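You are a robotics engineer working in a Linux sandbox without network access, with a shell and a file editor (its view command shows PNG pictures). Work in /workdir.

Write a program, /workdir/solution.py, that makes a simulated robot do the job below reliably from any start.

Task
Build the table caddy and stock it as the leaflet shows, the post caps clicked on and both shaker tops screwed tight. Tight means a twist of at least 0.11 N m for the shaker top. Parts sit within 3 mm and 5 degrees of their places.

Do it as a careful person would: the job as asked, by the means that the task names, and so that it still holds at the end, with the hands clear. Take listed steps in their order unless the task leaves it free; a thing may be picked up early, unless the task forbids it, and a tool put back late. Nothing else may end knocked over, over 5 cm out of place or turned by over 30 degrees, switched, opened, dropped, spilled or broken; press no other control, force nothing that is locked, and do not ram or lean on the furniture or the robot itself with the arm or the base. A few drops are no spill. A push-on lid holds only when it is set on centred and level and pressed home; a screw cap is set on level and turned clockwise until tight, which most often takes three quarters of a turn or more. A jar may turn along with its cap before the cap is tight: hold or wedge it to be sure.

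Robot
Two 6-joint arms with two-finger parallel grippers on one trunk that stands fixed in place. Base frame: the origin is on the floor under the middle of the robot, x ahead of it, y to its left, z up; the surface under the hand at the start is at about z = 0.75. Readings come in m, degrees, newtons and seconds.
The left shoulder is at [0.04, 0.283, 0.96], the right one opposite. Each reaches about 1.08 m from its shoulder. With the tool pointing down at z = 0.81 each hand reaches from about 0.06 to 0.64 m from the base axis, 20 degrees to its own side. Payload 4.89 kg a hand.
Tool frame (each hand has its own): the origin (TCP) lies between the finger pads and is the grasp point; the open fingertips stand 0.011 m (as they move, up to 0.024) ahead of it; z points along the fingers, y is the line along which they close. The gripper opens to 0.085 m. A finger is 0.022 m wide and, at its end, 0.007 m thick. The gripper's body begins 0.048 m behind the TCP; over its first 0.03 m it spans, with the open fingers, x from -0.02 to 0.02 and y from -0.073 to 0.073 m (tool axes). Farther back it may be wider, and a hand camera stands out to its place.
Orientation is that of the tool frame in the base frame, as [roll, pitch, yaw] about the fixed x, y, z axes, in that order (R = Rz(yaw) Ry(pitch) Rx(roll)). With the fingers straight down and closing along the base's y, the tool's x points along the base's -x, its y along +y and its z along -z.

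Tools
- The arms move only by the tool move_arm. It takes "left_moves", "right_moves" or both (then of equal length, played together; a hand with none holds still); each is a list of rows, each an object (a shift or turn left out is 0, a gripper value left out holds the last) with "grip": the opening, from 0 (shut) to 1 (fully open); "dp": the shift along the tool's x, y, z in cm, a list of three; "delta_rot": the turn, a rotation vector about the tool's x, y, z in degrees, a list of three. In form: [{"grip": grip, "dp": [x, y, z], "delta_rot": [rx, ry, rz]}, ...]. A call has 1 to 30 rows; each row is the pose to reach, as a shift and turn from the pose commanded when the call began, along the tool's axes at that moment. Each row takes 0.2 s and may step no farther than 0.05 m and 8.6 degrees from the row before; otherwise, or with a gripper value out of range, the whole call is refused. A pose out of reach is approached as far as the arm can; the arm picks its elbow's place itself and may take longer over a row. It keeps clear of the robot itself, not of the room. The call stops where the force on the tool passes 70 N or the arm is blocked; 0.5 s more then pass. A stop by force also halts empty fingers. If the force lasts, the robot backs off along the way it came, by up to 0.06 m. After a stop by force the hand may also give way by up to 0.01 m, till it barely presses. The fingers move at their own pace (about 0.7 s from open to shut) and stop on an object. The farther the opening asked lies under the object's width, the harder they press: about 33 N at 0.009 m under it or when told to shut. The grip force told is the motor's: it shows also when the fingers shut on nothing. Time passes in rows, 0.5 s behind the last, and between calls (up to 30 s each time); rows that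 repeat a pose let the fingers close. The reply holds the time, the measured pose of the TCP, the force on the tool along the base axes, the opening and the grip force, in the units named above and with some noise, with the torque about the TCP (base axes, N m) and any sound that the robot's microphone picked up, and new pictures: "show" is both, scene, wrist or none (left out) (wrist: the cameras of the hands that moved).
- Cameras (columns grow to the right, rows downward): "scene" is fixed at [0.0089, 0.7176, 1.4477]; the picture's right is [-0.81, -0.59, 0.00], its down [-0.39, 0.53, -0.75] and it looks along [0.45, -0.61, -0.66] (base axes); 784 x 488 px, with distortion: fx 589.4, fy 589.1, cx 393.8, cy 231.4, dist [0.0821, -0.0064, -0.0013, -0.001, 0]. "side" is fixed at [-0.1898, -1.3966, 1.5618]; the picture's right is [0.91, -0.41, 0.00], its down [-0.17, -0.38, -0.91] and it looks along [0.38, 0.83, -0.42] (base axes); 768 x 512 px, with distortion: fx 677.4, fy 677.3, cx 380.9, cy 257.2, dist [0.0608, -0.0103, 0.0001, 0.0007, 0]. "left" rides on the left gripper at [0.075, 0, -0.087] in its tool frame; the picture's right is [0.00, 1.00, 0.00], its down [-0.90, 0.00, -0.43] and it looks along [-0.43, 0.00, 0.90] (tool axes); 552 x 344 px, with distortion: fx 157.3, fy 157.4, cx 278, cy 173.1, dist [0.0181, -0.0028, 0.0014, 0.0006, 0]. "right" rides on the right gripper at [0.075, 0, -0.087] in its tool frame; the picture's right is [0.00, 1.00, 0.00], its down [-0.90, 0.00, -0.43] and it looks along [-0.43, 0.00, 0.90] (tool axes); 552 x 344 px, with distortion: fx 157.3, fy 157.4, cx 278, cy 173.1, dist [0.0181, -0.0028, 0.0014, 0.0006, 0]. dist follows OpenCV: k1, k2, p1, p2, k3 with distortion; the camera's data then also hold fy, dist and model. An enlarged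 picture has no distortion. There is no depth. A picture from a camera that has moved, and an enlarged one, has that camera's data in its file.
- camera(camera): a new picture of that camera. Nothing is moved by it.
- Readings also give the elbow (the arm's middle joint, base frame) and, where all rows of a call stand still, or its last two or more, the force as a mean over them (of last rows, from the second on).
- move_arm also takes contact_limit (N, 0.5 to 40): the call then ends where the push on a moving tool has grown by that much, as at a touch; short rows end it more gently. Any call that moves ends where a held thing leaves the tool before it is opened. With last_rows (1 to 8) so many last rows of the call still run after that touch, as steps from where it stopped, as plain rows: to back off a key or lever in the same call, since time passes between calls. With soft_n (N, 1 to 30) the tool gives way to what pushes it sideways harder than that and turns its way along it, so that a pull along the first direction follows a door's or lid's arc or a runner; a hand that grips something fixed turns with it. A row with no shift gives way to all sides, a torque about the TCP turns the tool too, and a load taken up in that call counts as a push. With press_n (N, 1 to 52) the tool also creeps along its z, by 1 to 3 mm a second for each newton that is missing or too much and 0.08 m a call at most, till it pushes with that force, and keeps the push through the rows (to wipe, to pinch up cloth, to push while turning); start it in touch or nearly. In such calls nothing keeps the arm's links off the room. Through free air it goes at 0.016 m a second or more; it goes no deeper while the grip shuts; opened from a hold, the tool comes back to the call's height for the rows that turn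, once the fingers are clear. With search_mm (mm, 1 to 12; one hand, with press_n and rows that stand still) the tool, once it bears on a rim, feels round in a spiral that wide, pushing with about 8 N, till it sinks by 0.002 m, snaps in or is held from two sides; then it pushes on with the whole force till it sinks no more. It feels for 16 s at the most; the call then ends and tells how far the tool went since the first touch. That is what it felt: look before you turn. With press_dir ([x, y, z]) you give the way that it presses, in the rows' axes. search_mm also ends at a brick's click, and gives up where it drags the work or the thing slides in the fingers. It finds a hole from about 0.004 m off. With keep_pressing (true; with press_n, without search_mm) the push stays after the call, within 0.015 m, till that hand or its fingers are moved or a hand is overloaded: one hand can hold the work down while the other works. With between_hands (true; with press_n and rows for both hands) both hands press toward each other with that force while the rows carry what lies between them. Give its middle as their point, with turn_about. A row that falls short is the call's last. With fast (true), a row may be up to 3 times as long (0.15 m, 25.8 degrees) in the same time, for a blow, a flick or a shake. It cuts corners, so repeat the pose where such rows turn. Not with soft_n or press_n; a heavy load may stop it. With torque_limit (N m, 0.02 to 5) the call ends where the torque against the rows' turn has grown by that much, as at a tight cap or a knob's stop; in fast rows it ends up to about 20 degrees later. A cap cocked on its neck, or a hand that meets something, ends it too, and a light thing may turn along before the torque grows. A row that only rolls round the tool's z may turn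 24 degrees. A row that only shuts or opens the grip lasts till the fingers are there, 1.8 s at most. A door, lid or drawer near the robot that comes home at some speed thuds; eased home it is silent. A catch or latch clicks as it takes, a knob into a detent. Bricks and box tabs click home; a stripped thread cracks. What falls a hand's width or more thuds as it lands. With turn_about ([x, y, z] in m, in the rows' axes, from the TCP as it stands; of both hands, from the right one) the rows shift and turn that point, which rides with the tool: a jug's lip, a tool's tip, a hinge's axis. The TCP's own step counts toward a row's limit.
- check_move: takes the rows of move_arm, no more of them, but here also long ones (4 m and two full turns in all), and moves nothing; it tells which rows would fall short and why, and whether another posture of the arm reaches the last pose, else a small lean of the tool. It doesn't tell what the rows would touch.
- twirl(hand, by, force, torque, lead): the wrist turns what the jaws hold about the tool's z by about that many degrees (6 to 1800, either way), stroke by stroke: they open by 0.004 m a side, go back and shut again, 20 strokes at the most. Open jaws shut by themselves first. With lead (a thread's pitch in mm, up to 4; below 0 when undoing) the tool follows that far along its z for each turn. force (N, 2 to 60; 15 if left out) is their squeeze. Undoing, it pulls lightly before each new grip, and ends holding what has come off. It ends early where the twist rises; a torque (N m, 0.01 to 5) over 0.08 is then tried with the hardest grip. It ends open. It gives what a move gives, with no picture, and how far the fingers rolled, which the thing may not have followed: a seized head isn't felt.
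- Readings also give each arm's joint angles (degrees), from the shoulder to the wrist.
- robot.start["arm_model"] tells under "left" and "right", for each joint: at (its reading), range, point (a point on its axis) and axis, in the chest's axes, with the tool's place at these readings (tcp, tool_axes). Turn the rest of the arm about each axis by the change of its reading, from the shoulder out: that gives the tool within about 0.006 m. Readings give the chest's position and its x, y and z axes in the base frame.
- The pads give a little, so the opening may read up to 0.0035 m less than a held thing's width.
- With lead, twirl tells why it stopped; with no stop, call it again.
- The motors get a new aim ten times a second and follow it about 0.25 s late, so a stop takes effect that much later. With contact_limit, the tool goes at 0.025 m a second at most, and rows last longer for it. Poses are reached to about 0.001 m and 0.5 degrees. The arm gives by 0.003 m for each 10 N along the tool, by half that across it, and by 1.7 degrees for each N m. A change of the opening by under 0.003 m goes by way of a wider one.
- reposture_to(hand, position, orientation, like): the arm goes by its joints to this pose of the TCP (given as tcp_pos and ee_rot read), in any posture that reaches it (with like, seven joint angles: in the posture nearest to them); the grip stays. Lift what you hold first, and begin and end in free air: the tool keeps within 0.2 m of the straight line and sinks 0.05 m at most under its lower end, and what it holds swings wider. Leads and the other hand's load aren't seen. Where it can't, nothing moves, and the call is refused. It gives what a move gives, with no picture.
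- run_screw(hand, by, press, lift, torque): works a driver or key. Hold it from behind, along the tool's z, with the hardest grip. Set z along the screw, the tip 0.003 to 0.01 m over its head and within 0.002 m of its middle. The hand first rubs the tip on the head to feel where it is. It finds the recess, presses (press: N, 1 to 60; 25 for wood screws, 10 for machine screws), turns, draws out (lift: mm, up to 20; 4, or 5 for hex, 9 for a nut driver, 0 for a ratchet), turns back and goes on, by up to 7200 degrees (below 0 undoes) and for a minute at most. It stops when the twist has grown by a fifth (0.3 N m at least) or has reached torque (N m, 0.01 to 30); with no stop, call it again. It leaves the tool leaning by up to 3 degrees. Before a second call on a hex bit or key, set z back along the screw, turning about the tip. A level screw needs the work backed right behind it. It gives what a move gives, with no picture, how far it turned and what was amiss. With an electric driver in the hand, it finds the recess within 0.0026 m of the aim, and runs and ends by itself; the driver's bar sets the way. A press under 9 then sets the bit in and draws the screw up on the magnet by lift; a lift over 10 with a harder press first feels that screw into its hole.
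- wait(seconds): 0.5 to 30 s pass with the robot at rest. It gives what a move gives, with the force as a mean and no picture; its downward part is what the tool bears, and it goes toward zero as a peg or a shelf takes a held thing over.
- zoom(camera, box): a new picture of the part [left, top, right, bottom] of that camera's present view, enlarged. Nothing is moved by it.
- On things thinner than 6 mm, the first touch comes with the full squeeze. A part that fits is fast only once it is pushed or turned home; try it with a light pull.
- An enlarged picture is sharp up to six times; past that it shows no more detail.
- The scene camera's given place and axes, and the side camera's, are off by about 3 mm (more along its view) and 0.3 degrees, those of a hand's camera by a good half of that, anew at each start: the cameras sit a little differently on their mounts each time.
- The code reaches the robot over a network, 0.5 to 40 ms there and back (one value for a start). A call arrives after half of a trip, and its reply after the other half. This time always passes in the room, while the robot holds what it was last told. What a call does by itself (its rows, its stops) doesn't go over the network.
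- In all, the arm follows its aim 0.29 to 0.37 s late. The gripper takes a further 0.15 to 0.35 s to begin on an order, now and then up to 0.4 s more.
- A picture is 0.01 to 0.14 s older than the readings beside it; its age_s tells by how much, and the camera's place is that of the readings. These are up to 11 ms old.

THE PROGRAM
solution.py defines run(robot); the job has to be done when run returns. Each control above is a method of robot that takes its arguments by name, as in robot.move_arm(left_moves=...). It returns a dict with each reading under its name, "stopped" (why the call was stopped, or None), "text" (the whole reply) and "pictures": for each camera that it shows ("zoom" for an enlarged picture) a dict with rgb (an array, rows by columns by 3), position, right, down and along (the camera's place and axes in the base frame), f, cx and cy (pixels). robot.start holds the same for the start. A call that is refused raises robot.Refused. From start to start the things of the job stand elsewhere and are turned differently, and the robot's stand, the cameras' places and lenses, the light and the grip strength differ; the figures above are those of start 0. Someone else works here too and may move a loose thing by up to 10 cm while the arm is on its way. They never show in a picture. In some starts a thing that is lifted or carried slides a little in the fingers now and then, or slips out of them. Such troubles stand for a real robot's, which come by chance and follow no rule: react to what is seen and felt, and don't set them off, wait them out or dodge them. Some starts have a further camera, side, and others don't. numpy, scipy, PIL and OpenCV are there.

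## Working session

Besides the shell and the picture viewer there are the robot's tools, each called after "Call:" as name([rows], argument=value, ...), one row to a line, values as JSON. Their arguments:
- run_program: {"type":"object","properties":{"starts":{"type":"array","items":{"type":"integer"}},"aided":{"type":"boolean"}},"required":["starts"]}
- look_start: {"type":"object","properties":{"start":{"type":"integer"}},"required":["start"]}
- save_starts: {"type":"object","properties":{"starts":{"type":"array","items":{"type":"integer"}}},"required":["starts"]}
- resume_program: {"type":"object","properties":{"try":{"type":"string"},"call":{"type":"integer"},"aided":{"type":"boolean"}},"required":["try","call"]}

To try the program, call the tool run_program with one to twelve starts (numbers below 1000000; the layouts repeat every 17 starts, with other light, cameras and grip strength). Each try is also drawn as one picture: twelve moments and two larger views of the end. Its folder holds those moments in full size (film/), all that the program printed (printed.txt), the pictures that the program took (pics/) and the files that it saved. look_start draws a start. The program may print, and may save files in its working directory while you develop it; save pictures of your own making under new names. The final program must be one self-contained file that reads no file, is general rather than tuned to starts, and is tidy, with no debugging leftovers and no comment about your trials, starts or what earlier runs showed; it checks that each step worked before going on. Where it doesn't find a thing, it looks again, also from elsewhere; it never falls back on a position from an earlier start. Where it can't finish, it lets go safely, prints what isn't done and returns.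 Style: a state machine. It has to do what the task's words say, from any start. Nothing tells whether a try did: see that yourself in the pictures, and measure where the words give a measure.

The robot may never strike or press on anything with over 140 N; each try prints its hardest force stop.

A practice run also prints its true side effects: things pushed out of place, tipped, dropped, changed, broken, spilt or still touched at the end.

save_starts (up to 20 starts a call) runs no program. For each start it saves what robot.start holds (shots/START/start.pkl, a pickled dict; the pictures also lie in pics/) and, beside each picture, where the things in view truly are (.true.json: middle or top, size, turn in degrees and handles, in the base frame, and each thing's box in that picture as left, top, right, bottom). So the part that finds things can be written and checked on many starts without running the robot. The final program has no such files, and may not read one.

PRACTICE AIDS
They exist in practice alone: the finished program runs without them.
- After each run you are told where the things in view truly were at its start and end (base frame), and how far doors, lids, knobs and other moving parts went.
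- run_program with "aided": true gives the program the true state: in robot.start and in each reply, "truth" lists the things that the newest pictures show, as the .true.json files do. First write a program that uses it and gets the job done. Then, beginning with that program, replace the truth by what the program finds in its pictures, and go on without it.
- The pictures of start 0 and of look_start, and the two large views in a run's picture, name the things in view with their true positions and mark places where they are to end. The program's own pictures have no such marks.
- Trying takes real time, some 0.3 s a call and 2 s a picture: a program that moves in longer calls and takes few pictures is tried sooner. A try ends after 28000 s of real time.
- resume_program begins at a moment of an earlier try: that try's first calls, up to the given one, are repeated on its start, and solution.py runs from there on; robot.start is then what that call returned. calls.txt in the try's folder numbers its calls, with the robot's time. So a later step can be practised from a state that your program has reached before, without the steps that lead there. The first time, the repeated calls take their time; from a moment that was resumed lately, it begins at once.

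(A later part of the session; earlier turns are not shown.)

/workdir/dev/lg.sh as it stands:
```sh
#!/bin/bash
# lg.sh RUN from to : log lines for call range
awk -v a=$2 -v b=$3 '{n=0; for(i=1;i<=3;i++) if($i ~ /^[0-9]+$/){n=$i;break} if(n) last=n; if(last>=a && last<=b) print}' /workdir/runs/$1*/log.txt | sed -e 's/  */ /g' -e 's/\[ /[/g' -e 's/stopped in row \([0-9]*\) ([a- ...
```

```bash
cd /workdir; for s in 52 53 54 57 58 61; do tail -20 runs/044_start$s/log.txt | grep END; done; echo; dev/lg.sh 044_start52 430 446 200; echo; dev/lg.sh 044_start53 596 612 200; echo; dev/lg.sh 044_start54 424 436 200
```

```text
END 1473s real 1443 cpu 117 base (389.2 -7.0 750.2) yaw -166.5 tilt 0.0
END 1500s real 1498 cpu 142 base (592.5 180.7 749.8) yaw -94.6 tilt 0.0
END 1447s real 1469 cpu 121 base (488.6 96.7 749.7) yaw -89.7 tilt 0.0
END 1359s real 1240 cpu 197 base (485.7 135.8 750.1) yaw -41.0 tilt 0.0
END 1436s real 1414 cpu 115 base (522.6 89.0 749.9) yaw -175.9 tilt 0.1
END 1386s real 1416 cpu 126 base (513.1 -10.9 749.7) yaw -122.2 tilt 0.0

 > 430 still_there CAP sup 0.37 n 63 d=(0.2 -0.3 -0.0) r=(-0.0 -0.0 -0.4) (668.8 -225.1 750.3) yaw -1.4 tilt 0.0 
 431 640.6 r 18 contact=4 True [670.2 -234.3 783.3] err [1.7 -0.6 2.4] [0.1 -0.2 0.1] F=[-0.1 -0.6 -0.1] M=[0.02 0.03 0. ] w=38.3 
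 432 641.5 r 1 True [670.2 -234.2 783.3] err [1.7 -0.5 2.4] [0.1 -0.3 0. ] F=[-0.5 -0.4 -0.5] M=[0.03 -0.02 -0.04] w=38.3 
 433 642.3 r 1 True [668.9 -233.8 782.4] err [0.4 -0.1 1.5] [0.1 -0.3 0. ] F=[-0.6 0.3 0.4] M=[-0.02 0.01 0. ] w=38.3 
 434 643.1 r 1 True [668.7 -233.8 781.5] err [0.2 -0.1 0.6] [-0.2 0.2 -0. ] F=[-0.2 -0.6 0.4] M=[-0.02 0.01 0.02] w=38.3 
 435 644.8 r 1 w0 True [669.5 -234.9 786.9] err [0.9 -1.2 5.7] [-0.1 -0.2 -0. ] F=[-1.7 -3.2 12.4] M=[0.02 0.01 0.04] w=0.0 
!! 435 Trouble: the fingers did not close on the post cap.
== 435 recover 645s real 614 cpu 71 post cap
 436 646.0 l 1 w16 True [378.8 548.9 1100.7] err [-0.5 -0.5 0.6] [0.2 0.1 0.2] F=[1. -1.1 -0.2] M=[0.01 -0.02 0.02] w=16.1 
 437 647.1 l 2 True [378.8 548.9 1100.7] err [-0.5 -0.5 0.6] [0.2 0.1 0.2] F=[-0.3 0.1 0.5] M=[0.02 0.01 0. ] w=16.1 
 438 649.1 r 1 w6 True [669.4 -235. 787.2] err [0.8 -1.3 6. ] [-0.1 -0.2 -0. ] F=[-0.5 -0.2 0.7] M=[0.07 0. -0.01] w=6.0 
 439 650.9 r 5 True [667.1 -248.3 820.1] err [-1.3 -0.3 -0.6] [-0.1 -0.2 -0. ] F=[-0.5 -0.6 -0.1] M=[0. 0.01 0.01] w=6.0 
== 439 take 651s real 622 cpu 72 post cap
 440 654.4 r 13 True [603.2 -181. 932.8] err [-1. -0.1 0.9] [0. -0. 0.3] F=[-0.5 0.1 0.1] M=[0.01 0.04 0.02] w=6.0 
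 442 658.5 r 14 True [796.6 -224.4 973.3] err [0.9 -0.8 -0.9] [-0.1 0. -0.2] F=[-0.6 -1. -0.1] M=[0.01 0. -0.03] w=6.0 
 > 443 study CAP sup 0.77 n 126 d=(2.9 4.9 -0.6) r=(0.0 -0.0 31.1) (671.6 -220.0 749.7) yaw 30.1 tilt 0.0 col 0.95
 > seize post cap right cost 4.4 open 38 tool (671.6 -228.9 780.3) yaw -89.9 tilt 160.0 grasp (-8.9 0.0 30.6) yaw 180.0 tilt 160.0
 444 661.6 r 8 w38 True [672.9 -253.1 846.6] err [1.3 -0.3 0.5] [0. -0.1 -0.1] F=[-0.1 0.9 -0.6] M=[-0.03 -0.01 0.02] w=38.0 
 > 445 still_there CAP sup 0.61 n 64 d=(0.4 0.2 0.0) r=(0.0 -0.0 -0.1) (671.8 -219.6 749.7) yaw 30.0 tilt 0.0 
 446 665.9 r 18 contact=4 True [670.6 -229.2 780.3] err [-1. -0.3 0. ] [0. -0.1 -0.1] F=[0.6 -0.3 -0.3] M=[-0.05 0.01 0.03] w=38.0 

!! sound 596 heard: snap
 596 845.6 l 11 contact=25 True [529. 71.8 854. ] err [0.3 -0.5 10.4] [0.3 -0.1 -0. ] F=[-1. 3.6 25.1] M=[0.08 0.1 -0.01] w=23.8 heard: snap
 597 846.7 l 2 True [529. 71.8 854. ] err [0.3 -0.5 0.4] [0.3 -0.1 -0. ] F=[3.2 1.3 2.7] M=[0. -0.11 -0.03] w=23.8 
 598 848.3 l 1 w29 True [529. 71.8 853.9] err [0.3 -0.5 0.3] [0.3 -0.1 -0. ] F=[-0.2 -0.3 0.7] M=[-0.01 -0.03 0.02] w=28.5 
 599 850.4 l 7 True [528.4 71.5 918.6] err [-0.3 -0.9 -1. ] [-0.1 0.1 -0. ] F=[-0.1 0. -0.4] M=[-0.02 0. -0.01] w=28.5 
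== 599 choose 850s real 833 cpu 112 post cap
== 599 take 850s real 833 cpu 112 post cap
 > seize post cap right cost 3.6 open 38 tool (370.5 -90.3 780.2) yaw -20.2 tilt 171.1 grasp (0.0 0.0 30.7) yaw 180.0 tilt 180.0
 600 856.5 r 25 w38 True [358.9 -90.5 850.2] err [-0.9 1.3 0.9] [-0.1 0.1 -0. ] F=[-0.6 0.8 -0.8] M=[0.01 -0.02 0.02] w=37.9 
 > 601 still_there CAP sup 0.43 n 49 d=(-2.9 -1.4 -0.5) r=(-0.1 -0.1 0.7) (378.4 -90.2 749.9) yaw 145.4 tilt 8.9 
!! 601 Trouble: the post cap is not where it was.
== 601 recover 856s real 837 cpu 112 post cap
 602 857.8 l 1 w34 True [528.4 71.5 918.5] err [-0.2 -0.5 -0.6] [-0.1 0.1 -0. ] F=[0.6 -0.1 0.1] M=[-0.03 -0.02 0. ] w=34.3 
 603 858.9 l 2 True [528.3 71.6 924.9] err [-0.3 -0.4 -0.2] [-0.1 0.1 -0. ] F=[0.2 -1.2 -0.6] M=[0.02 0.01 0.03] w=34.3 
 604 860.1 r 1 w44 True [359. -90.6 850.1] err [-0.5 0.8 0.5] [-0.1 0. 0. ] F=[-0.6 0.2 -0.3] M=[0.01 0.02 -0.02] w=44.0 
 605 861.2 r 2 True [360.1 -90.8 855.5] err [0.6 0.6 -0.1] [-0.1 0. 0. ] F=[0.5 -0.7 0.1] M=[-0.03 -0.01 -0.03] w=44.0 
== 605 take 861s real 840 cpu 112 post cap
 606 862.8 r 4 True [355.1 -67.6 931.7] err [-2. 1.7 -0.9] [0. 0.1 0. ] F=[0. 0.4 -0.5] M=[0.03 0.02 -0.01] w=44.0 
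 608 864.6 r 5 True [255.6 -97.2 934.4] err [-0.6 -0.9 1.8] [0. 0.1 0. ] F=[0.2 -0.1 0. ] M=[-0.01 0. 0.01] w=44.0 
 > 609 study CAP sup 0.59 n 126 d=(-2.5 -1.6 3.2) r=(-8.0 17.8 4.6) (377.7 -89.9 753.5) yaw 146.2 tilt 28.2 col 0.92
 > seize post cap right cost 4.1 open 38 tool (371.0 -89.0 784.7) yaw -0.9 tilt 171.7 grasp (-8.9 0.0 30.6) yaw 180.0 tilt 160.0
 610 867.0 r 5 w38 True [361.2 -89. 854.6] err [0.1 -1.8 0.7] [-0.1 -0. -0.1] F=[0.1 -0.6 -0.9] M=[0.06 -0.01 -0.01] w=38.0 
 > 611 still_there CAP sup 0.55 n 62 d=(0.3 0.1 0.1) r=(-0.4 -0.2 0.9) (377.3 -89.8 753.5) yaw 147.2 tilt 28.3 
 612 871.2 r 18 contact=4 True [372. -89.8 785.3] err [1. -0.8 0.6] [-0.1 -0. -0.1] F=[0.1 -0.5 0.2] M=[-0.01 0.01 -0.01] w=38.0 

 > 424 refit_base BASE sup 0.51 n 959 d=(-0.4 -0.3 -0.0) r=(-0.0 -0.0 0.0) (489.0 97.2 749.9) yaw -89.8 tilt 0.0 
 > 424 examine DIVIDER sup 0.70 n 296 d=(-0.7 -1.4 0.3) r=(-0.1 -0.0 -0.1) (488.5 37.4 768.3) yaw 0.1 tilt 0.1 
 > 424 examine DIVIDER sup 0.83 n 98 d=(0.3 -0.4 -0.4) r=(0.0 0.0 -0.8) (489.1 155.3 767.5) yaw -0.6 tilt 0.0 
== 424 choose 611s real 620 cpu 72 
== 424 take 611s real 620 cpu 72 post cap
 > seize post cap right cost 3.0 open 38 tool (374.8 -297.1 788.0) yaw -108.6 tilt 180.0 grasp (0.0 0.0 30.7) yaw 180.0 tilt 180.0
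 425 614.8 r 11 w38 True [372.6 -294.6 859.8] err [-2.2 2.5 1.8] [-0. 0.2 0. ] F=[0.6 0.6 0.2] M=[0.04 0.05 -0.02] w=38.4 
 > 426 still_there CAP sup 0.87 n 63 d=(0.4 0.2 -0.0) r=(-0.0 0.0 -0.2) (375.0 -296.7 757.4) yaw 26.1 tilt 0.0 
 427 619.1 r 18 contact=4 True [374.4 -296.1 788. ] err [-0.4 1. -0. ] [-0. 0.2 0. ] F=[0. 0.1 0.1] M=[0.01 0.03 -0.03] w=38.4 
 428 620.0 r 1 True [374.5 -296.1 788. ] err [-0.3 1. -0. ] [-0. 0.2 0. ] F=[-0.3 -0.3 -0.1] M=[-0.01 0. -0.01] w=38.4 
 429 621.2 r 1 w0 True [374.5 -296.1 788.3] err [-0.2 0.6 0.3] [-0. 0.1 0. ] F=[0.7 0.8 1.4] M=[-0.02 -0.02 0.01] w=24.0 
 430 624.0 r 8 exc [373.5 -295.1 865.8] err [-1.2 1.6 -0.2] [-0. 0.1 0. ] F=[0.3 1.3 -0.4] M=[0.01 -0.03 -0.01] w=0.0 STOP8 the held thing left the tool; the commanded pose is now the measured one
!! 430 Trouble: the post cap slipped out of the fingers.
== 430 recover 624s real 630 cpu 73 post cap
 431 625.5 l 1 w16 True [439.3 -90.9 997.1] err [0.8 -1. -1.5] [-0.4 0.2 0.1] F=[0.8 0.2 0.8] M=[-0.04 -0.01 0.04] w=16.1 
 432 626.6 l 2 True [439.3 -90.9 997.1] err [0.8 -1. -1.5] [-0.4 0.2 0.1] F=[0. 0.9 0.2] M=[0.01 -0.04 -0.01] w=16.1 
 433 627.7 r 1 w6 True [373.5 -295.1 865.8] err [0. 0. 0.] [0. 0. 0.] F=[0.6 -1.2 0.8] M=[-0.02 0. -0.01] w=6.2 
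 434 629.4 r 5 True [374.1 -296. 901.1] err [0.5 -0.9 -0.7] [-0. 0. 0.] F=[-1. 0.6 0.5] M=[-0.01 0.01 0.03] w=6.2 
== 434 take 629s real 636 cpu 73 post cap
 435 631.2 r 5 True [403. -267.6 1015.4] err [1.7 -0.3 -1.1] [0.2 -0. -0. ] F=[0. 0.1 -0.7] M=[0.03 0.02 0.02] w=6.2 
```

```bash
cd /workdir; dev/lg.sh 044_start54 630 646 190; echo; dev/lg.sh 044_start58 489 505 190; echo; dev/lg.sh 044_start61 490 506 190;  echo; dev/lg.sh 044_start61 541 562 190
```

```text
 > 630 still_there TOP sup 0.65 n 127 d=(-0.0 0.1 0.2) r=(0.1 0.0 2.5) (539.3 -424.9 749.6) yaw 117.0 tilt 0.1 
 631 966.1 r 18 contact=4 True [541. -426. 780.] err [1.7 -1.2 1. ] [0.1 -0.1 0.2] F=[0.4 -0.2 0.7] M=[0.03 0.02 0.04] w=49.3 
 632 967.0 r 1 True [540.3 -425.1 780.2] err [1. -0.3 1.2] [0.1 -0.1 0.2] F=[0.5 -0.8 0.5] M=[-0.01 0.04 -0.02] w=49.3 
 633 967.8 r 1 True [539.6 -425.8 780. ] err [0.3 -1. 1. ] [0.1 -0.1 0.2] F=[-0.4 -0.2 -0.3] M=[0. 0.03 -0.01] w=49.3 
 634 968.7 r 1 True [539.3 -425.1 780. ] err [-0. -0.3 1. ] [0.1 -0.1 0.2] F=[0.7 -0.7 -0.8] M=[0.01 0.02 0. ] w=49.3 
 635 970.1 r 1 w0 True [539.3 -425.1 780. ] err [-0. -0.2 0.5] [0. -0. 0.1] F=[-0.4 1. 0.8] M=[0. 0. 0.02] w=0.1 
!! 635 Trouble: the fingers did not close on the shaker top.
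== 635 recover 970s real 950 cpu 91 shaker top
 636 971.2 l 1 w34 True [419.1 307.9 1063.7] err [-3. 2.7 -0.4] [-0.1 -0. -0.2] F=[1.3 0.6 -0.1] M=[-0.01 0.01 -0.03] w=33.9 
 637 972.4 l 2 True [419.1 308. 1063.7] err [-3. 2.8 -0.4] [-0.1 -0. -0.2] F=[-0.4 0.4 0.4] M=[0.02 -0.01 0.01] w=33.9 
 638 974.1 r 1 w6 True [539.3 -425.1 779.9] err [-0. -0.2 0.4] [0. -0. 0.1] F=[0.1 -0.2 0.3] M=[0. -0.01 0.02] w=6.0 
 639 976.0 r 6 True [539.6 -424.1 826.9] err [0.3 0.8 -0.6] [0. -0. 0.1] F=[0.5 0.4 0.1] M=[0.02 0.01 0.02] w=6.0 
== 639 take 976s real 954 cpu 91 shaker top
 640 977.8 r 5 True [530.5 -447.4 932.2] err [-0.7 -1.1 -0.8] [-0.3 0.2 -0.1] F=[0.4 1.1 -0.1] M=[0. -0.01 0.03] w=6.0 
 642 979.6 r 5 True [445.7 -393.6 911.3] err [-1.5 0.9 -1.1] [-0.1 -0.1 -0.1] F=[-0.4 0. -0.4] M=[0. -0.03 0.01] w=6.0 
 > 643 study TOP sup 0.13 n 262 d=(-3.5 -7.3 27.4) r=(-66.3 65.7 73.2) (547.4 -425.0 776.8) yaw -144.5 tilt 85.1 col 0.17
 644 982.1 l 6 True [380.8 551.5 1098.4] err [0.8 1.5 -1.6] [-0.3 -0. 0.1] F=[0.8 0.1 0.3] M=[-0.02 -0.03 0.05] w=33.9 
 645 985.1 r 11 True [540.6 -674.4 1152.5] err [0.5 0.6 -0.5] [0. 0. -0.3] F=[0. -0.2 1. ] M=[0. 0.01 0.02] w=6.0 

 > 489 refit_base BASE sup 0.56 n 696 d=(-0.2 0.1 -0.1) r=(0.0 -0.0 0.2) (522.7 89.0 749.8) yaw -175.7 tilt 0.0 
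 > 489 examine DIVIDER sup 0.79 n 266 d=(0.7 0.4 0.1) r=(-0.1 0.0 0.4) (464.8 83.9 767.9) yaw -85.2 tilt 0.1 
 > 489 examine DIVIDER sup 0.81 n 94 d=(-0.8 0.1 -0.1) r=(0.0 0.0 -0.1) (581.0 94.2 767.7) yaw -85.7 tilt 0.0 
== 489 choose 743s real 721 cpu 78 
== 489 take 743s real 721 cpu 78 salt pot
 > seize salt pot right cost 4.7 open 55 tool (567.3 -202.8 837.6) yaw 178.6 tilt 179.9 grasp (0.0 0.0 79.6) yaw 180.0 tilt 180.0
 491 751.0 r 26 w55 True [567.7 -202.1 907.5] err [0.4 0.6 -0.1] [0.2 0. 0. ] F=[0.3 -0.7 -1.4] M=[0. 0. 0.03] w=55.6 
 > 492 still_there SALT sup 0.88 n 154 d=(-0.5 -0.1 0.0) r=(-0.1 -0.0 -0.1) (567.4 -203.3 758.1) yaw 88.5 tilt 0.1 
 493 755.3 r 18 contact=4 True [567.6 -202.8 837.7] err [0.3 -0. 0.1] [0.2 0. 0.1] F=[0.8 1.4 0.4] M=[0.02 -0.01 -0.03] w=55.6 
 494 757.0 r 1 w0 True [567.6 -202.8 837.7] err [0.2 -0.1 0.1] [0.1 0. 0.1] F=[0.1 -0.1 -0.7] M=[-0.01 -0.01 0.02] w=0.0 
!! 494 Trouble: the fingers did not close on the salt pot.
== 494 recover 757s real 730 cpu 78 salt pot
 495 758.7 l 1 w16 True [380.1 151.6 1028. ] err [-0.8 -0.6 0.9] [-0. -0. -0.2] F=[-0.6 -0.2 -0.3] M=[0. 0. 0.04] w=16.0 
 496 759.9 l 2 True [380.1 151.6 1028. ] err [-0.8 -0.6 0.9] [-0. -0. -0.2] F=[0.4 0.4 -0.4] M=[0.02 -0.02 0.02] w=16.0 
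 497 761.1 r 1 w6 True [567.6 -202.8 837.7] err [0.2 -0.1 0.1] [0.1 0. 0.1] F=[-0.6 -1. -0.7] M=[-0.04 -0.01 0.02] w=5.8 
 498 763.5 r 8 True [567.2 -202.8 915.7] err [-0.2 -0.1 0.1] [0.1 0. 0.1] F=[-0.2 0.5 0. ] M=[-0.02 0.01 -0.01] w=5.8 
== 498 take 764s real 733 cpu 79 salt pot
 499 765.1 r 4 True [584.7 -205.7 1003.6] err [-0.7 0.2 0.3] [0. 0.1 -0.2] F=[-0.7 -0.9 -0.7] M=[0.02 -0.02 -0.01] w=5.8 
 501 766.9 r 5 True [640.4 -320. 983. ] err [0.9 -0.2 0.3] [0.1 0.1 -0.3] F=[0.3 0.1 0.8] M=[0.01 -0.02 0. ] w=5.8 
 > 502 study SALT sup 0.06 n 315 d=(11.0 8.8 -0.2) r=(0.1 -0.1 125.3) (558.8 -191.7 757.9) yaw -146.1 tilt 0.1 col 0.00
 503 771.6 l 17 True [379. 550.2 1099.1] err [-1. 0.2 -0.9] [-0.1 0. -0.1] F=[-0.2 0.1 0.1] M=[-0.02 -0.02 0.02] w=16.0 
 504 775.2 r 14 True [558.8 -466.2 1153.3] err [-0.1 0.4 0.3] [-0.1 -0.1 -0.1] F=[-0.4 -0.3 -0.6] M=[0.01 0. -0.03] w=5.8 

 > 490 refit_base BASE sup 0.47 n 708 d=(0.1 -0.3 -0.0) r=(-0.0 -0.0 0.1) (513.3 -11.1 749.5) yaw -122.1 tilt 0.0 
 > 490 examine DIVIDER sup 0.80 n 206 d=(1.1 -0.1 -1.0) r=(0.1 -0.0 0.5) (483.1 -61.3 766.6) yaw -31.6 tilt 0.0 
 > 490 examine DIVIDER sup 0.76 n 109 d=(0.9 -1.0 -0.4) r=(0.0 -0.0 0.1) (544.5 37.2 767.1) yaw -32.0 tilt 0.0 
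== 490 choose 718s real 703 cpu 77 
== 490 take 718s real 703 cpu 77 salt pot
 > seize salt pot right cost 4.0 open 55 tool (623.1 -339.3 837.7) yaw 80.0 tilt 179.9 grasp (0.0 0.0 79.6) yaw 180.0 tilt 180.0
 491 721.5 r 11 w55 True [624. -341.8 908.6] err [0.9 -2.7 0.9] [0.1 0.3 0.1] F=[-0.3 -0.3 0.6] M=[-0.01 -0.04 0. ] w=55.2 
 > 492 still_there SALT sup 0.85 n 140 d=(-0.0 -0.5 0.0) r=(-0.0 -0.1 0.1) (623.2 -338.9 758.1) yaw 170.1 tilt 0.1 
 493 725.7 r 18 contact=4 True [622.7 -337.7 838.5] err [-0.4 1.6 0.8] [0.1 0.3 0.1] F=[-0.3 0.3 0.3] M=[-0.03 0.01 0.04] w=55.2 
 494 726.5 r 1 True [622.7 -337.8 838.7] err [-0.4 1.5 1. ] [0.1 0.2 0.1] F=[-0.1 0.2 -0.7] M=[0.01 0.04 0.01] w=55.2 
 495 727.3 r 1 True [623.6 -339.4 837.8] err [0.5 -0.1 0.1] [-0.2 -0.2 0.1] F=[-0.1 -0.2 -0.5] M=[0.02 -0.02 -0.01] w=55.2 
 496 728.9 r 1 w0 True [623.5 -339.3 837.8] err [0.2 0. 0.1] [-0.1 -0.1 0.1] F=[-0.2 -0.1 0.6] M=[0. 0. 0.01] w=0.1 
!! 496 Trouble: the fingers did not close on the salt pot.
== 496 recover 729s real 710 cpu 77 salt pot
 497 730.1 l 1 w16 True [379.5 549.6 1101. ] err [-0.2 -0.2 0.9] [-0.1 0.3 0.1] F=[1. 0.6 0.1] M=[0.01 0. -0.02] w=15.7 
 498 731.2 l 2 True [379.5 549.6 1101. ] err [-0.2 -0.2 0.9] [-0.1 0.3 0.1] F=[-0.1 -0.8 -0.5] M=[-0.02 0.04 0. ] w=15.7 
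 499 732.4 r 1 w6 True [623.5 -339.3 837.8] err [0.2 0. 0.1] [-0.1 -0.1 0.1] F=[0.2 0.3 -0.2] M=[-0.01 -0.01 0.02] w=5.9 
 500 734.3 r 6 True [622.9 -339.1 885.8] err [-0.4 0. 0.1] [-0.1 -0.2 0.1] F=[-0.5 0. 1. ] M=[-0.01 0.01 0.04] w=5.9 
== 500 take 734s real 714 cpu 77 salt pot
 501 736.0 r 5 True [613.1 -360.7 1004.5] err [-1.9 0.2 1.2] [0.2 0.1 -0.1] F=[0.1 1.4 0.2] M=[0.02 0.02 0.01] w=5.9 
 503 737.7 r 5 True [507.1 -358.8 983.4] err [-0.2 -0.6 0.7] [-0.2 0.1 -0.1] F=[-0.4 0.9 0.1] M=[-0.01 0.01 0.01] w=5.9 
 > 504 study SALT sup 0.12 n 238 d=(35.4 16.5 23.8) r=(124.3 11.7 -122.7) (585.3 -349.5 781.9) yaw -116.1 tilt 90.9 col 0.01
 505 740.9 r 10 True [622.5 -624.5 1151.3] err [-1.8 0.7 -1.7] [0.3 -0.1 -0.1] F=[0.4 0.6 -0.4] M=[0. 0.01 0. ] w=5.9 

 541 796.2 r 1 w46 True [537.1 73.6 847.2] err [0.1 0. 0. ] [0.3 0.4 -0. ] F=[-1.2 0. -0.1] M=[0.02 -0.01 0. ] w=46.5 
 542 799.5 r 13 True [537.3 73.8 984.8] err [0.2 -0. -0.4] [0.3 0.4 -0. ] F=[-0.9 0.2 0.7] M=[0.02 0. 0.02] w=46.5 
== 542 choose 800s real 780 cpu 88 salt pot
== 542 take 800s real 780 cpu 88 chilli pot
 > seize chilli pot right cost 4.1 open 55 tool (631.4 -474.6 829.5) yaw 91.2 tilt 179.8 grasp (0.0 0.0 79.6) yaw 180.0 tilt 180.0
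 543 803.5 r 15 w55 True [630.8 -474.3 900.7] err [-0.6 0. 1.2] [-0.2 -0. -0.3] F=[-0.2 0.3 0.5] M=[0. -0.01 -0.02] w=55.3 
 > 544 still_there CHILLI sup 0.57 n 136 d=(-0.4 -0.4 -0.0) r=(-0.0 0.1 -0.8) (631.8 -474.4 749.9) yaw -179.6 tilt 0.2 
 545 807.7 r 18 contact=4 True [631.9 -473.5 828.6] err [0.5 1.1 -0.9] [-0.2 -0. -0.2] F=[-0.2 0. -0.8] M=[0.02 -0.01 0.03] w=55.3 
 546 808.5 r 1 True [631.3 -474.1 829. ] err [-0.1 0.5 -0.5] [-0.2 -0. -0.2] F=[0.4 -0.9 0.1] M=[-0.01 0. -0.01] w=55.3 
 547 810.3 r 1 w0 True [631.8 -474.4 829.2] err [0.5 -0. -0.1] [0.3 -0.1 0.2] F=[-0.7 0. -0.2] M=[-0.08 -0.02 0.01] w=40.7 
 548 811.7 r 4 True [630.8 -473.9 852. ] err [-0.5 0.5 -1.3] [0.4 -0.1 0.2] F=[-0.8 0.7 -0.8] M=[-0.02 -0.01 0.01] w=40.7 
== 548 carry 812s real 788 cpu 89 chilli pot
!! sound 549 heard: thud
 549 814.2 r 22 exc [629.1 -456.7 1039.7] err [49.3 -503.8 37. ] [-0. 0.2 -54.9] F=[-0.6 0.8 0.5] M=[-0.04 -0.03 0.05] w=0.0 heard: thud | STOP8 the held thing left the tool; the commanded p
!! 549 Trouble: the chilli pot slipped out of the fingers.
== 549 recover 814s real 792 cpu 89 chilli pot
 550 815.4 l 1 w22 True [514.7 239.4 1120.8] err [0.7 0.3 0.4] [-0. -0. 0.] F=[0.9 -0.3 0.6] M=[0. 0.01 -0.01] w=21.8 
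 551 816.4 l 2 True [514.7 239.5 1120.8] err [0.7 0.4 0.4] [-0. -0. 0.] F=[-0.3 0. -0.5] M=[-0.02 0. 0. ] w=21.8 
 552 817.8 r 1 w6 True [628.8 -458.8 1039.3] err [-0.3 -2.1 -0.4] [-0.1 -0. -0.1] F=[-0.1 -1.1 -0.8] M=[0.02 0.05 -0.01] w=6.1 
 553 819.7 r 6 True [628.9 -458.2 1087. ] err [-0.4 -1.4 -0.7] [-0.1 -0. -0.1] F=[0. 0.2 0.7] M=[0.05 -0.03 0. ] w=6.1 
== 553 take 820s real 795 cpu 89 chilli pot
 554 821.4 r 5 True [630.3 -475.4 1205.2] err [-1.1 -0.9 1.1] [-0.1 -0.2 0.2] F=[-0.8 0.7 -0.6] M=[0. 0.02 0. ] w=6.1 
 556 823.1 r 5 True [728.5 -527.5 1182.6] err [2.5 -1.5 -0.9] [-0. 0.2 0.1] F=[-0.7 0.4 0.3] M=[-0.02 0. -0.01] w=6.1 
 > 557 study CHILLI sup 0.19 n 293 d=(4.0 4.4 -211.3) r=(1.4 -11.3 177.2) (632.7 -460.3 749.1) yaw 90.6 tilt 7.1 col 0.17
 558 825.9 l 8 True [381.4 548.8 1101.5] err [1.4 -1.2 1.5] [-0.3 -0.1 -0.1] F=[0.2 1.2 0.1] M=[0.03 -0.02 0. ] w=21.8 
 559 828.0 r 7 True [629.5 -674.1 1151.5] err [1.5 0.9 -1.5] [-0.1 -0. 0. ] F=[0. -0.1 -0.2] M=[-0.01 0. 0. ] w=6.1 
 561 829.5 r 4 True [627.5 -595.2 1153. ] err [-0.5 -0.2 0. ] [-0.1 0. 0. ] F=[0.4 0.2 -0.9] M=[-0.01 0. -0.02] w=6.1 
```

```bash
cd /workdir; grep -v "^    " runs/044_start57/log.txt | cut -c1-190 | grep -v "^== .* \(choose\|carry\)" > tmp/l.txt; sed -n 2,34p tmp/l.txt; echo ...; awk '/^== 47[0-9] /{f=1} f' tmp/l.txt | head -120
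```

```text
 > detect base 0.78(485 136 t0)
 > 81 calibrate BASE sup 0.60 n 6897 d=(-0.0 1.5 3.5) r=(-0.0 0.0 0.0) (486.0 136.6 749.9) yaw -40.9 tilt 0.0 
 > detect rack 0.70(498 398 t0)
 > detect mat 0.78(432 -160 t0)
 > detect sugar carton 1.11(500 -125 t1) 0.59(687 -11 t51) 0.47(756 261 t20) 0.33(729 142 t88)
 > detect napkin wad 1.03(575 -94 t1) 0.62(653 -241 t7) 0.49(685 -277 t13) 0.44(737 -216 t28)
 > detect chilli pot 1.03(502 -230 t0) 0.62(469 -376 t3)
 > detect toothpick pot 0.76(575 -231 t2) 0.63(470 -376 t1) 0.38(696 -50 t107)
 > detect salt pot 0.98(470 -377 t3) 0.45(763 297 t69) 0.42(721 72 t65) 0.37(746 208 t63)
 > detect pepper pot 0.31(706 6 t71)
 > detect shaker top 1.09(370 -343 t180) 0.78(710 151 t73) 0.51(595 -393 t84) 0.49(751 313 t94) 0.33(758 -579 t100)
 > detect post cap 1.19(401 -65 t3) 1.19(359 -55 t1) 1.16(602 -329 t2) 1.13(314 -139 t1) 0.51(688 36 t74)
== 81 count 94s real 165 cpu 45 
 > 85 study TOP sup 0.48 n 263 d=(-8.7 7.2 17.5) r=(105.2 -130.2 -4.3) (722.4 157.2 765.7) yaw 116.0 tilt 100.7 col 0.96
 > 89 study SALT sup 0.83 n 321 d=(0.1 -2.9 -2.3) r=(-2.6 -0.6 -4.2) (470.4 -375.6 750.3) yaw 156.9 tilt 0.1 col 0.95
 > 93 study CAP sup 0.86 n 128 d=(0.6 0.6 -0.9) r=(1.5 -1.7 4.9) (602.1 -328.6 749.5) yaw 18.7 tilt 0.0 col 0.93
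 > 97 study PICKS sup 0.56 n 251 d=(0.4 -2.3 -0.9) r=(-2.2 1.0 90.7) (575.0 -230.0 758.4) yaw -90.1 tilt 0.2 col 0.43
 > 101 study CHILLI sup 0.52 n 291 d=(1.0 -0.0 0.3) r=(0.2 -0.1 -0.9) (503.0 -230.1 758.2) yaw -0.0 tilt 0.2 col 0.78
 > 105 study WAD sup 0.73 n 215 d=(-1.8 -0.7 1.4) r=(-0.6 1.1 -0.3) (575.0 -95.3 757.8) yaw 89.9 tilt 0.1 col 0.95
 > 109 study PEPPER sup 0.44 n 236 d=(0.1 7.6 -15.3) r=(-26.7 4.6 -156.1) (696.8 -43.8 765.4) yaw -169.9 tilt 88.9 col 0.34
 > 113 study CARTON sup 0.71 n 240 d=(-0.7 -0.9 1.3) r=(0.7 1.3 179.3) (500.9 -125.3 757.9) yaw -67.1 tilt 0.2 col 1.00
 > 117 study CAP sup 0.86 n 124 d=(0.1 -0.7 -0.7) r=(-3.1 -0.7 1.9) (401.0 -65.2 757.9) yaw 64.2 tilt 0.0 col 0.94
 > 121 study CAP sup 0.80 n 125 d=(0.4 -0.3 1.1) r=(0.4 -1.4 -16.8) (358.9 -55.1 758.0) yaw 57.1 tilt 0.0 col 0.95
 > 125 study CAP sup 0.85 n 95 d=(0.2 -0.1 -0.2) r=(0.6 -0.7 121.2) (314.8 -139.1 749.9) yaw -175.4 tilt 0.0 col 0.93
 > 129 study TOP sup 0.71 n 265 d=(-1.1 -0.1 16.7) r=(37.4 -176.0 0.3) (369.0 -342.7 749.6) yaw 140.2 tilt 0.0 col 0.89
== 129 take 178s real 220 cpu 55 long board
 > 133 study LONG sup 0.91 n 311 d=(-0.4 0.3 0.6) r=(0.1 -0.0 -0.0) (498.0 398.0 757.6) yaw 0.7 tilt 0.1 col 0.75
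 > seize long board left cost 2.6 open 19 tool (498.0 398.0 813.0) yaw -179.3 tilt 179.9 grasp (0.0 0.0 55.4) yaw 180.0 tilt 180.0
 > 135 still_there LONG sup 0.99 n 50 d=(0.0 -0.2 -0.0) r=(0.0 -0.0 0.0) (498.0 397.8 757.5) yaw 0.7 tilt 0.1 
== 139 fit 199s real 235 cpu 56 long board
 > 142 refit_base BASE sup 0.70 n 776 d=(0.4 -0.1 -0.0) r=(-0.0 -0.0 -0.0) (486.2 136.3 749.9) yaw -40.9 tilt 0.0 
 > 144 refit_load LONG sup 0.80 n 203 d=(0.8 0.1 -0.7) r=(-0.2 0.3 0.3) (522.2 176.9 857.7) yaw -40.6 tilt 0.4 
== 162 take 227s real 259 cpu 56 long board
...
== 474 inspect 716s real 672 cpu 83 
 > 481 refit_base BASE sup 0.53 n 643 d=(1.2 -0.3 0.1) r=(-0.0 0.0 0.2) (485.8 135.9 750.0) yaw -41.0 tilt 0.0 
 > 481 examine DIVIDER sup 0.75 n 210 d=(-0.4 0.3 -0.3) r=(0.2 0.0 -0.1) (529.4 97.5 767.7) yaw 49.0 tilt 0.2 
 > 481 examine DIVIDER sup 0.85 n 134 d=(0.8 -0.6 -0.6) r=(-0.0 0.0 -0.0) (442.6 174.5 767.4) yaw 49.0 tilt 0.0 
== 481 take 725s real 680 cpu 84 pepper pot
!! 481 Trouble: the hand cannot get at the pepper pot.
== 481 recover 725s real 684 cpu 87 pepper pot
== 485 take 734s real 688 cpu 87 pepper pot
 > 490 study PEPPER sup 0.47 n 234 d=(0.8 -2.0 0.3) r=(-0.1 -1.6 2.6) (694.9 -43.2 766.1) yaw 109.7 tilt 90.6 col 0.27
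!! 490 Trouble: the hand cannot get at the pepper pot.
== 490 recover 744s real 699 cpu 91 pepper pot
== 494 take 752s real 703 cpu 91 pepper pot
 > 498 study PEPPER sup 0.36 n 263 d=(7.5 -1.0 0.6) r=(0.0 0.3 -2.6) (694.0 -42.3 773.6) yaw 164.9 tilt 90.2 col 0.26
 > detect pepper pot 
 > detect pepper pot 
 > detect pepper pot 
 > detect pepper pot 
!! 613 Trouble: a pepper pot is not to be found.
== 613 recover 900s real 843 cpu 126 pepper pot
 > detect pepper pot 
 > detect pepper pot 
 > detect pepper pot 0.36(502 -327 t44)
 > 725 study PEPPER sup 0.61 n 319 d=(0.0 -0.6 -1.1) r=(-1.3 0.1 -6.8) (500.3 -298.7 765.0) yaw -177.8 tilt 45.5 col 0.67
== 725 take 1048s real 979 cpu 156 pepper pot
 > seize pepper pot right cost 1.3 open 55 tool (501.5 -321.8 815.0) yaw 92.2 tilt 179.4 grasp (-19.4 0.0 51.6) yaw 180.0 tilt 135.0
 > 727 still_there PEPPER sup 0.49 n 150 d=(0.1 0.0 -0.1) r=(0.0 0.3 -0.3) (500.1 -298.6 764.9) yaw -178.2 tilt 45.4 
 > 731 refit_load PEPPER sup 0.65 n 82 d=(0.1 0.1 -0.5) r=(0.5 0.9 0.0) (500.5 -298.7 829.9) yaw -88.4 tilt 46.1 
== 735 take 1073s real 1000 cpu 161 salt pot
 > seize salt pot right cost 4.0 open 55 tool (470.5 -375.7 829.9) yaw 66.9 tilt 179.9 grasp (0.0 0.0 79.6) yaw 180.0 tilt 180.0
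 > 737 still_there SALT sup 0.83 n 154 d=(0.2 0.1 0.1) r=(0.1 -0.0 -0.1) (470.2 -375.7 750.3) yaw 156.7 tilt 0.1 
== 741 fit 1090s real 1012 cpu 161 salt pot
 > 742 still_there BASE sup 0.46 n 167 d=(0.5 0.8 0.0) r=(0.1 -0.1 0.2) (486.6 136.2 750.0) yaw -40.7 tilt 0.1 
 > 743 refit_load SALT sup 0.81 n 132 d=(-0.2 0.0 1.0) r=(-0.0 -0.2 -0.0) (405.2 171.3 926.5) yaw -41.1 tilt 0.3 
== 754 take 1110s real 1030 cpu 162 chilli pot
 > seize chilli pot right cost 4.0 open 55 tool (503.1 -230.3 837.8) yaw 90.0 tilt 179.8 grasp (0.0 0.0 79.6) yaw 180.0 tilt 180.0
 > 756 still_there CHILLI sup 0.60 n 134 d=(-0.1 0.0 -0.1) r=(-0.2 -0.1 -0.6) (502.9 -230.1 758.1) yaw -0.6 tilt 0.2 
== 760 fit 1129s real 1046 cpu 163 chilli pot
 > 761 still_there BASE sup 0.56 n 130 d=(0.2 -0.2 -0.0) r=(-0.0 0.0 0.0) (485.8 135.7 750.0) yaw -41.0 tilt 0.0 
 > 762 refit_load CHILLI sup 0.61 n 120 d=(-0.2 -0.1 -0.2) r=(0.1 0.3 -0.2) (438.2 210.3 923.4) yaw 48.9 tilt 0.2 
== 773 take 1149s real 1064 cpu 163 toothpick pot
 > seize toothpick pot right cost 4.0 open 55 tool (575.2 -230.0 837.9) yaw 179.9 tilt 179.8 grasp (0.0 0.0 79.6) yaw 180.0 tilt 180.0
 > 775 still_there PICKS sup 0.63 n 113 d=(0.3 0.2 0.1) r=(-0.1 -0.1 0.1) (575.2 -230.2 758.5) yaw -90.0 tilt 0.3 
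== 780 fit 1165s real 1076 cpu 164 toothpick pot
 > 781 still_there BASE sup 0.59 n 122 d=(-0.9 0.8 -0.0) r=(-0.0 0.0 -0.8) (485.6 137.1 750.0) yaw -41.8 tilt 0.1 
 > 782 refit_load PICKS sup 0.70 n 104 d=(-0.5 0.0 0.0) r=(-0.2 1.1 -0.2) (566.2 98.7 923.9) yaw 48.5 tilt 1.2 
== 783 fit 1170s real 1081 cpu 164 toothpick pot
 > 784 still_there BASE sup 0.43 n 96 d=(0.1 -2.7 -0.0) r=(-0.0 0.0 1.0) (484.0 133.8 750.0) yaw -40.0 tilt 0.0 
 > 785 refit_load PICKS sup 0.68 n 103 d=(-0.0 -0.3 -0.0) r=(0.2 -0.1 0.1) (566.6 99.8 924.3) yaw -40.7 tilt 0.3 
== 796 take 1190s real 1098 cpu 164 pepper pot
 > 800 study PEPPER sup 0.60 n 327 d=(-0.6 0.4 0.0) r=(0.1 0.2 0.7) (379.8 8.0 750.2) yaw -59.4 tilt 0.1 col 0.70
 > seize pepper pot right cost 4.0 open 55 tool (379.7 7.9 829.8) yaw -149.4 tilt 179.9 grasp (0.0 0.0 79.6) yaw 180.0 tilt 180.0
 > 802 still_there PEPPER sup 0.59 n 154 d=(0.0 -0.1 0.0) r=(-0.1 -0.0 -0.1) (379.7 7.9 750.2) yaw -59.6 tilt 0.0 
== 806 fit 1208s real 1111 cpu 166 pepper pot
 > 809 refit_base BASE sup 0.44 n 378 d=(0.2 -0.2 0.0) r=(0.0 -0.0 -0.1) (485.8 135.7 750.0) yaw -41.1 tilt 0.0 
 > 811 refit_load PEPPER sup 0.58 n 236 d=(-0.7 -0.6 1.1) r=(-0.2 0.2 -0.3) (531.9 61.0 924.7) yaw 49.0 tilt 0.3 
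== 822 inspect 1231s real 1130 cpu 167 
 > 837 refit_base BASE sup 0.50 n 591 d=(-0.2 0.0 0.1) r=(0.0 0.0 0.1) (485.7 135.8 750.1) yaw -41.0 tilt 0.0 
 > 837 examine CHILLI sup 0.63 n 284 d=(-0.8 -0.2 0.8) r=(-0.1 -0.0 0.4) (438.1 210.9 768.9) yaw -40.6 tilt 0.1 
 > 837 examine PICKS sup 0.61 n 304 d=(0.0 0.5 1.0) r=(-0.1 -0.0 -0.1) (566.6 100.2 769.1) yaw -41.0 tilt 0.1 
 > 837 examine SALT sup 0.80 n 363 d=(-0.5 0.6 0.8) r=(0.0 0.1 -0.1) (405.2 172.6 768.9) yaw -41.0 tilt 0.1 
 > 837 examine PEPPER sup 0.70 n 334 d=(-0.1 -0.3 0.8) r=(-0.0 0.1 0.4) (532.4 61.0 768.9) yaw -40.5 tilt 0.1 
== 837 take 1240s real 1141 cpu 169 shaker top
 > seize shaker top left cost 3.5 open 42 tool (712.4 159.3 783.3) yaw 157.7 tilt 167.9 grasp (-19.3 0.0 6.6) yaw 151.1 tilt 90.0
 > 839 still_there TOP sup 0.15 n 113 d=(0.1 -1.5 2.1) r=(1.9 -0.4 -0.4) (719.8 156.6 765.6) yaw 118.1 tilt 100.8 
!! 839 Trouble: the shaker top is not where it was.
== 839 recover 1247s real 1147 cpu 172 shaker top
== 843 take 1252s real 1150 cpu 172 shaker top
 > 847 study TOP sup 0.44 n 264 d=(-1.2 -1.2 -0.4) r=(-0.6 -1.0 -0.4) (722.4 155.7 764.8) yaw 119.6 tilt 101.8 col 0.87
 > seize shaker top left cost 3.5 open 49 tool (704.2 161.0 781.5) yaw 154.5 tilt 145.2 grasp (20.3 0.0 15.0) yaw 180.0 tilt 112.5
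 > 849 still_there TOP sup 0.13 n 123 d=(-0.6 -1.0 -1.9) r=(-2.1 0.3 0.4) (723.8 154.0 764.8) yaw 117.4 tilt 101.8 
!! 849 Trouble: the shaker top is not where it was.
== 849 recover 1262s real 1161 cpu 175 shaker top
== 853 take 1269s real 1164 cpu 175 shaker top
 > 857 study TOP sup 0.42 n 194 d=(9.9 -8.9 13.0) r=(-16.3 167.3 -9.0) (705.7 154.9 773.0) yaw -65.6 tilt 65.4 col 0.87
 > seize shaker top left cost 1.4 open 49 tool (704.5 157.0 793.3) yaw 154.0 tilt 155.1 grasp (19.3 0.0 6.6) yaw 28.9 tilt 90.0
 > 859 still_there TOP sup 0.12 n 147 d=(-0.9 1.5 -0.7) r=(-2.4 -0.8 1.2) (705.8 156.8 773.0) yaw -62.8 tilt 65.4 
!! 859 Trouble: the shaker top is not where it was.
== 859 recover 1278s real 1174 cpu 179 shaker top
== 863 take 1283s real 1176 cpu 179 shaker top
 > 867 study TOP sup 0.51 n 306 d=(6.3 -3.1 -1.7) r=(-24.9 -1.7 -65.6) (704.0 150.1 767.9) yaw -100.5 tilt 83.7 col 0.88
 > seize shaker top left cost 1.6 open 49 tool (700.6 156.3 788.0) yaw 175.9 tilt 147.7 grasp (-21.2 0.0 -2.2) yaw 0.0 tilt 67.5
 > 869 still_there TOP sup 0.15 n 130 d=(-1.7 -0.2 -1.7) r=(-0.0 0.1 -0.0) (702.6 152.1 767.9) yaw -100.6 tilt 83.7 
!! 869 Trouble: the shaker top is not where it was.
== 869 recover 1292s real 1186 cpu 183 shaker top
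== 873 take 1297s real 1188 cpu 183 shaker top
 > 877 study TOP sup 0.47 n 305 d=(-1.2 -3.8 -0.3) r=(0.9 0.0 -0.0) (703.5 151.4 771.6) yaw -100.5 tilt 82.8 col 0.86
 > seize shaker top left cost 2.0 open 49 tool (708.6 155.5 790.9) yaw 169.4 tilt 163.5 grasp (19.3 0.0 6.6) yaw 28.9 tilt 90.0
 > 879 still_there TOP sup 0.20 n 144 d=(-2.3 -0.3 -2.2) r=(-0.0 0.6 -0.1) (701.8 154.1 771.6) yaw -101.1 tilt 82.8 
!! 879 Trouble: the shaker top is not where it was.
== 879 recover 1307s real 1199 cpu 186 shaker top
== 883 take 1311s real 1202 cpu 186 shaker top
 > 887 study TOP sup 0.58 n 193 d=(-2.4 0.2 1.4) r=(5.1 11.8 -0.3) (705.4 153.6 771.6) yaw -112.2 tilt 77.8 col 0.86
 > seize shaker top left cost 2.4 open 49 tool (707.4 152.1 791.8) yaw 157.4 tilt 167.7 grasp (19.3 0.0 6.6) yaw 28.9 tilt 90.0
 > 889 still_there TOP sup 0.20 n 144 d=(-0.1 -0.6 -2.7) r=(0.2 3.6 -0.8) (702.8 154.7 771.5) yaw -115.9 tilt 77.8 
!! 889 Trouble: the shaker top is not where it was.
== 889 recover 1327s real 1216 cpu 192 shaker top
== 893 take 1332s real 1219 cpu 192 shaker top
 > 897 study TOP sup 0.63 n 193 d=(-3.5 -3.0 0.1) r=(-0.6 -0.1 -0.7) (706.2 156.9 774.7) yaw -112.2 tilt 78.4 col 0.86
 > seize shaker top left cost 1.9 open 49 tool (708.4 155.6 794.9) yaw 157.6 tilt 168.4 grasp (19.3 0.0 6.6) yaw 28.9 tilt 90.0
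 > 899 still_there TOP sup 0.12 n 147 d=(-1.5 0.2 0.7) r=(-0.1 -4.1 0.8) (707.4 158.0 774.7) yaw -108.0 tilt 78.4 
!! 899 Trouble: the shaker top is not where it was.
== 899 recover 1349s real 1234 cpu 197 shaker top
== 903 stop 1353s real 1237 cpu 197 shaker top
!! 906 Not done: a shaker top is not fitted; a shaker top is not fitted; a sugar carton is not fitted; a napkin wad is not fitted.
END 1359s real 1240 cpu 197 base (485.7 135.8 750.1) yaw -41.0 tilt 0.0
  final divider d=(-0.4 0.3 -0.3) r=(0.2 0.0 -0.1)
  final divider d=(0.8 -0.6 -0.6) r=(-0.0 0.0 -0.0)
  final end board d=(0.2 0.3 -0.3) r=(-0.0 -0.0 -0.0)
  final end board d=(0.3 0.8 -0.2) r=(0.1 0.0 0.1)
  final long board d=(-0.2 -0.2 -0.2) r=(-0.1 0.1 0.0)
  final long board d=(-0.0 -0.2 -0.4) r=(0.1 0.0 -0.0)
  final handle d=(-0.1 -0.8 -0.2) r=(-0.1 -0.0 0.1)
  final chilli pot d=(-0.8 -0.2 0.8) r=(-0.1 -0.0 0.4)
  final toothpick pot d=(0.0 0.5 1.0) r=(-0.1 -0.0 -0.1)
  final salt pot d=(-0.5 0.6 0.8) r=(0.0 0.1 -0.1)
  final post cap d=(0.0 0.0 -0.0) r=(-0.0 0.0 -0.0)
  final post cap d=(0.0 -0.0 -0.0) r=(-0.0 0.0 -0.0)
  final post cap d=(-0.0 0.0 -0.0) r=(-0.0 0.0 -0.0)
  final post cap d=(-0.0 -0.0 -0.0) r=(-0.0 0.0 -0.0)
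  final pepper pot d=(-0.1 -0.3 0.8) r=(-0.0 0.1 0.4)
```

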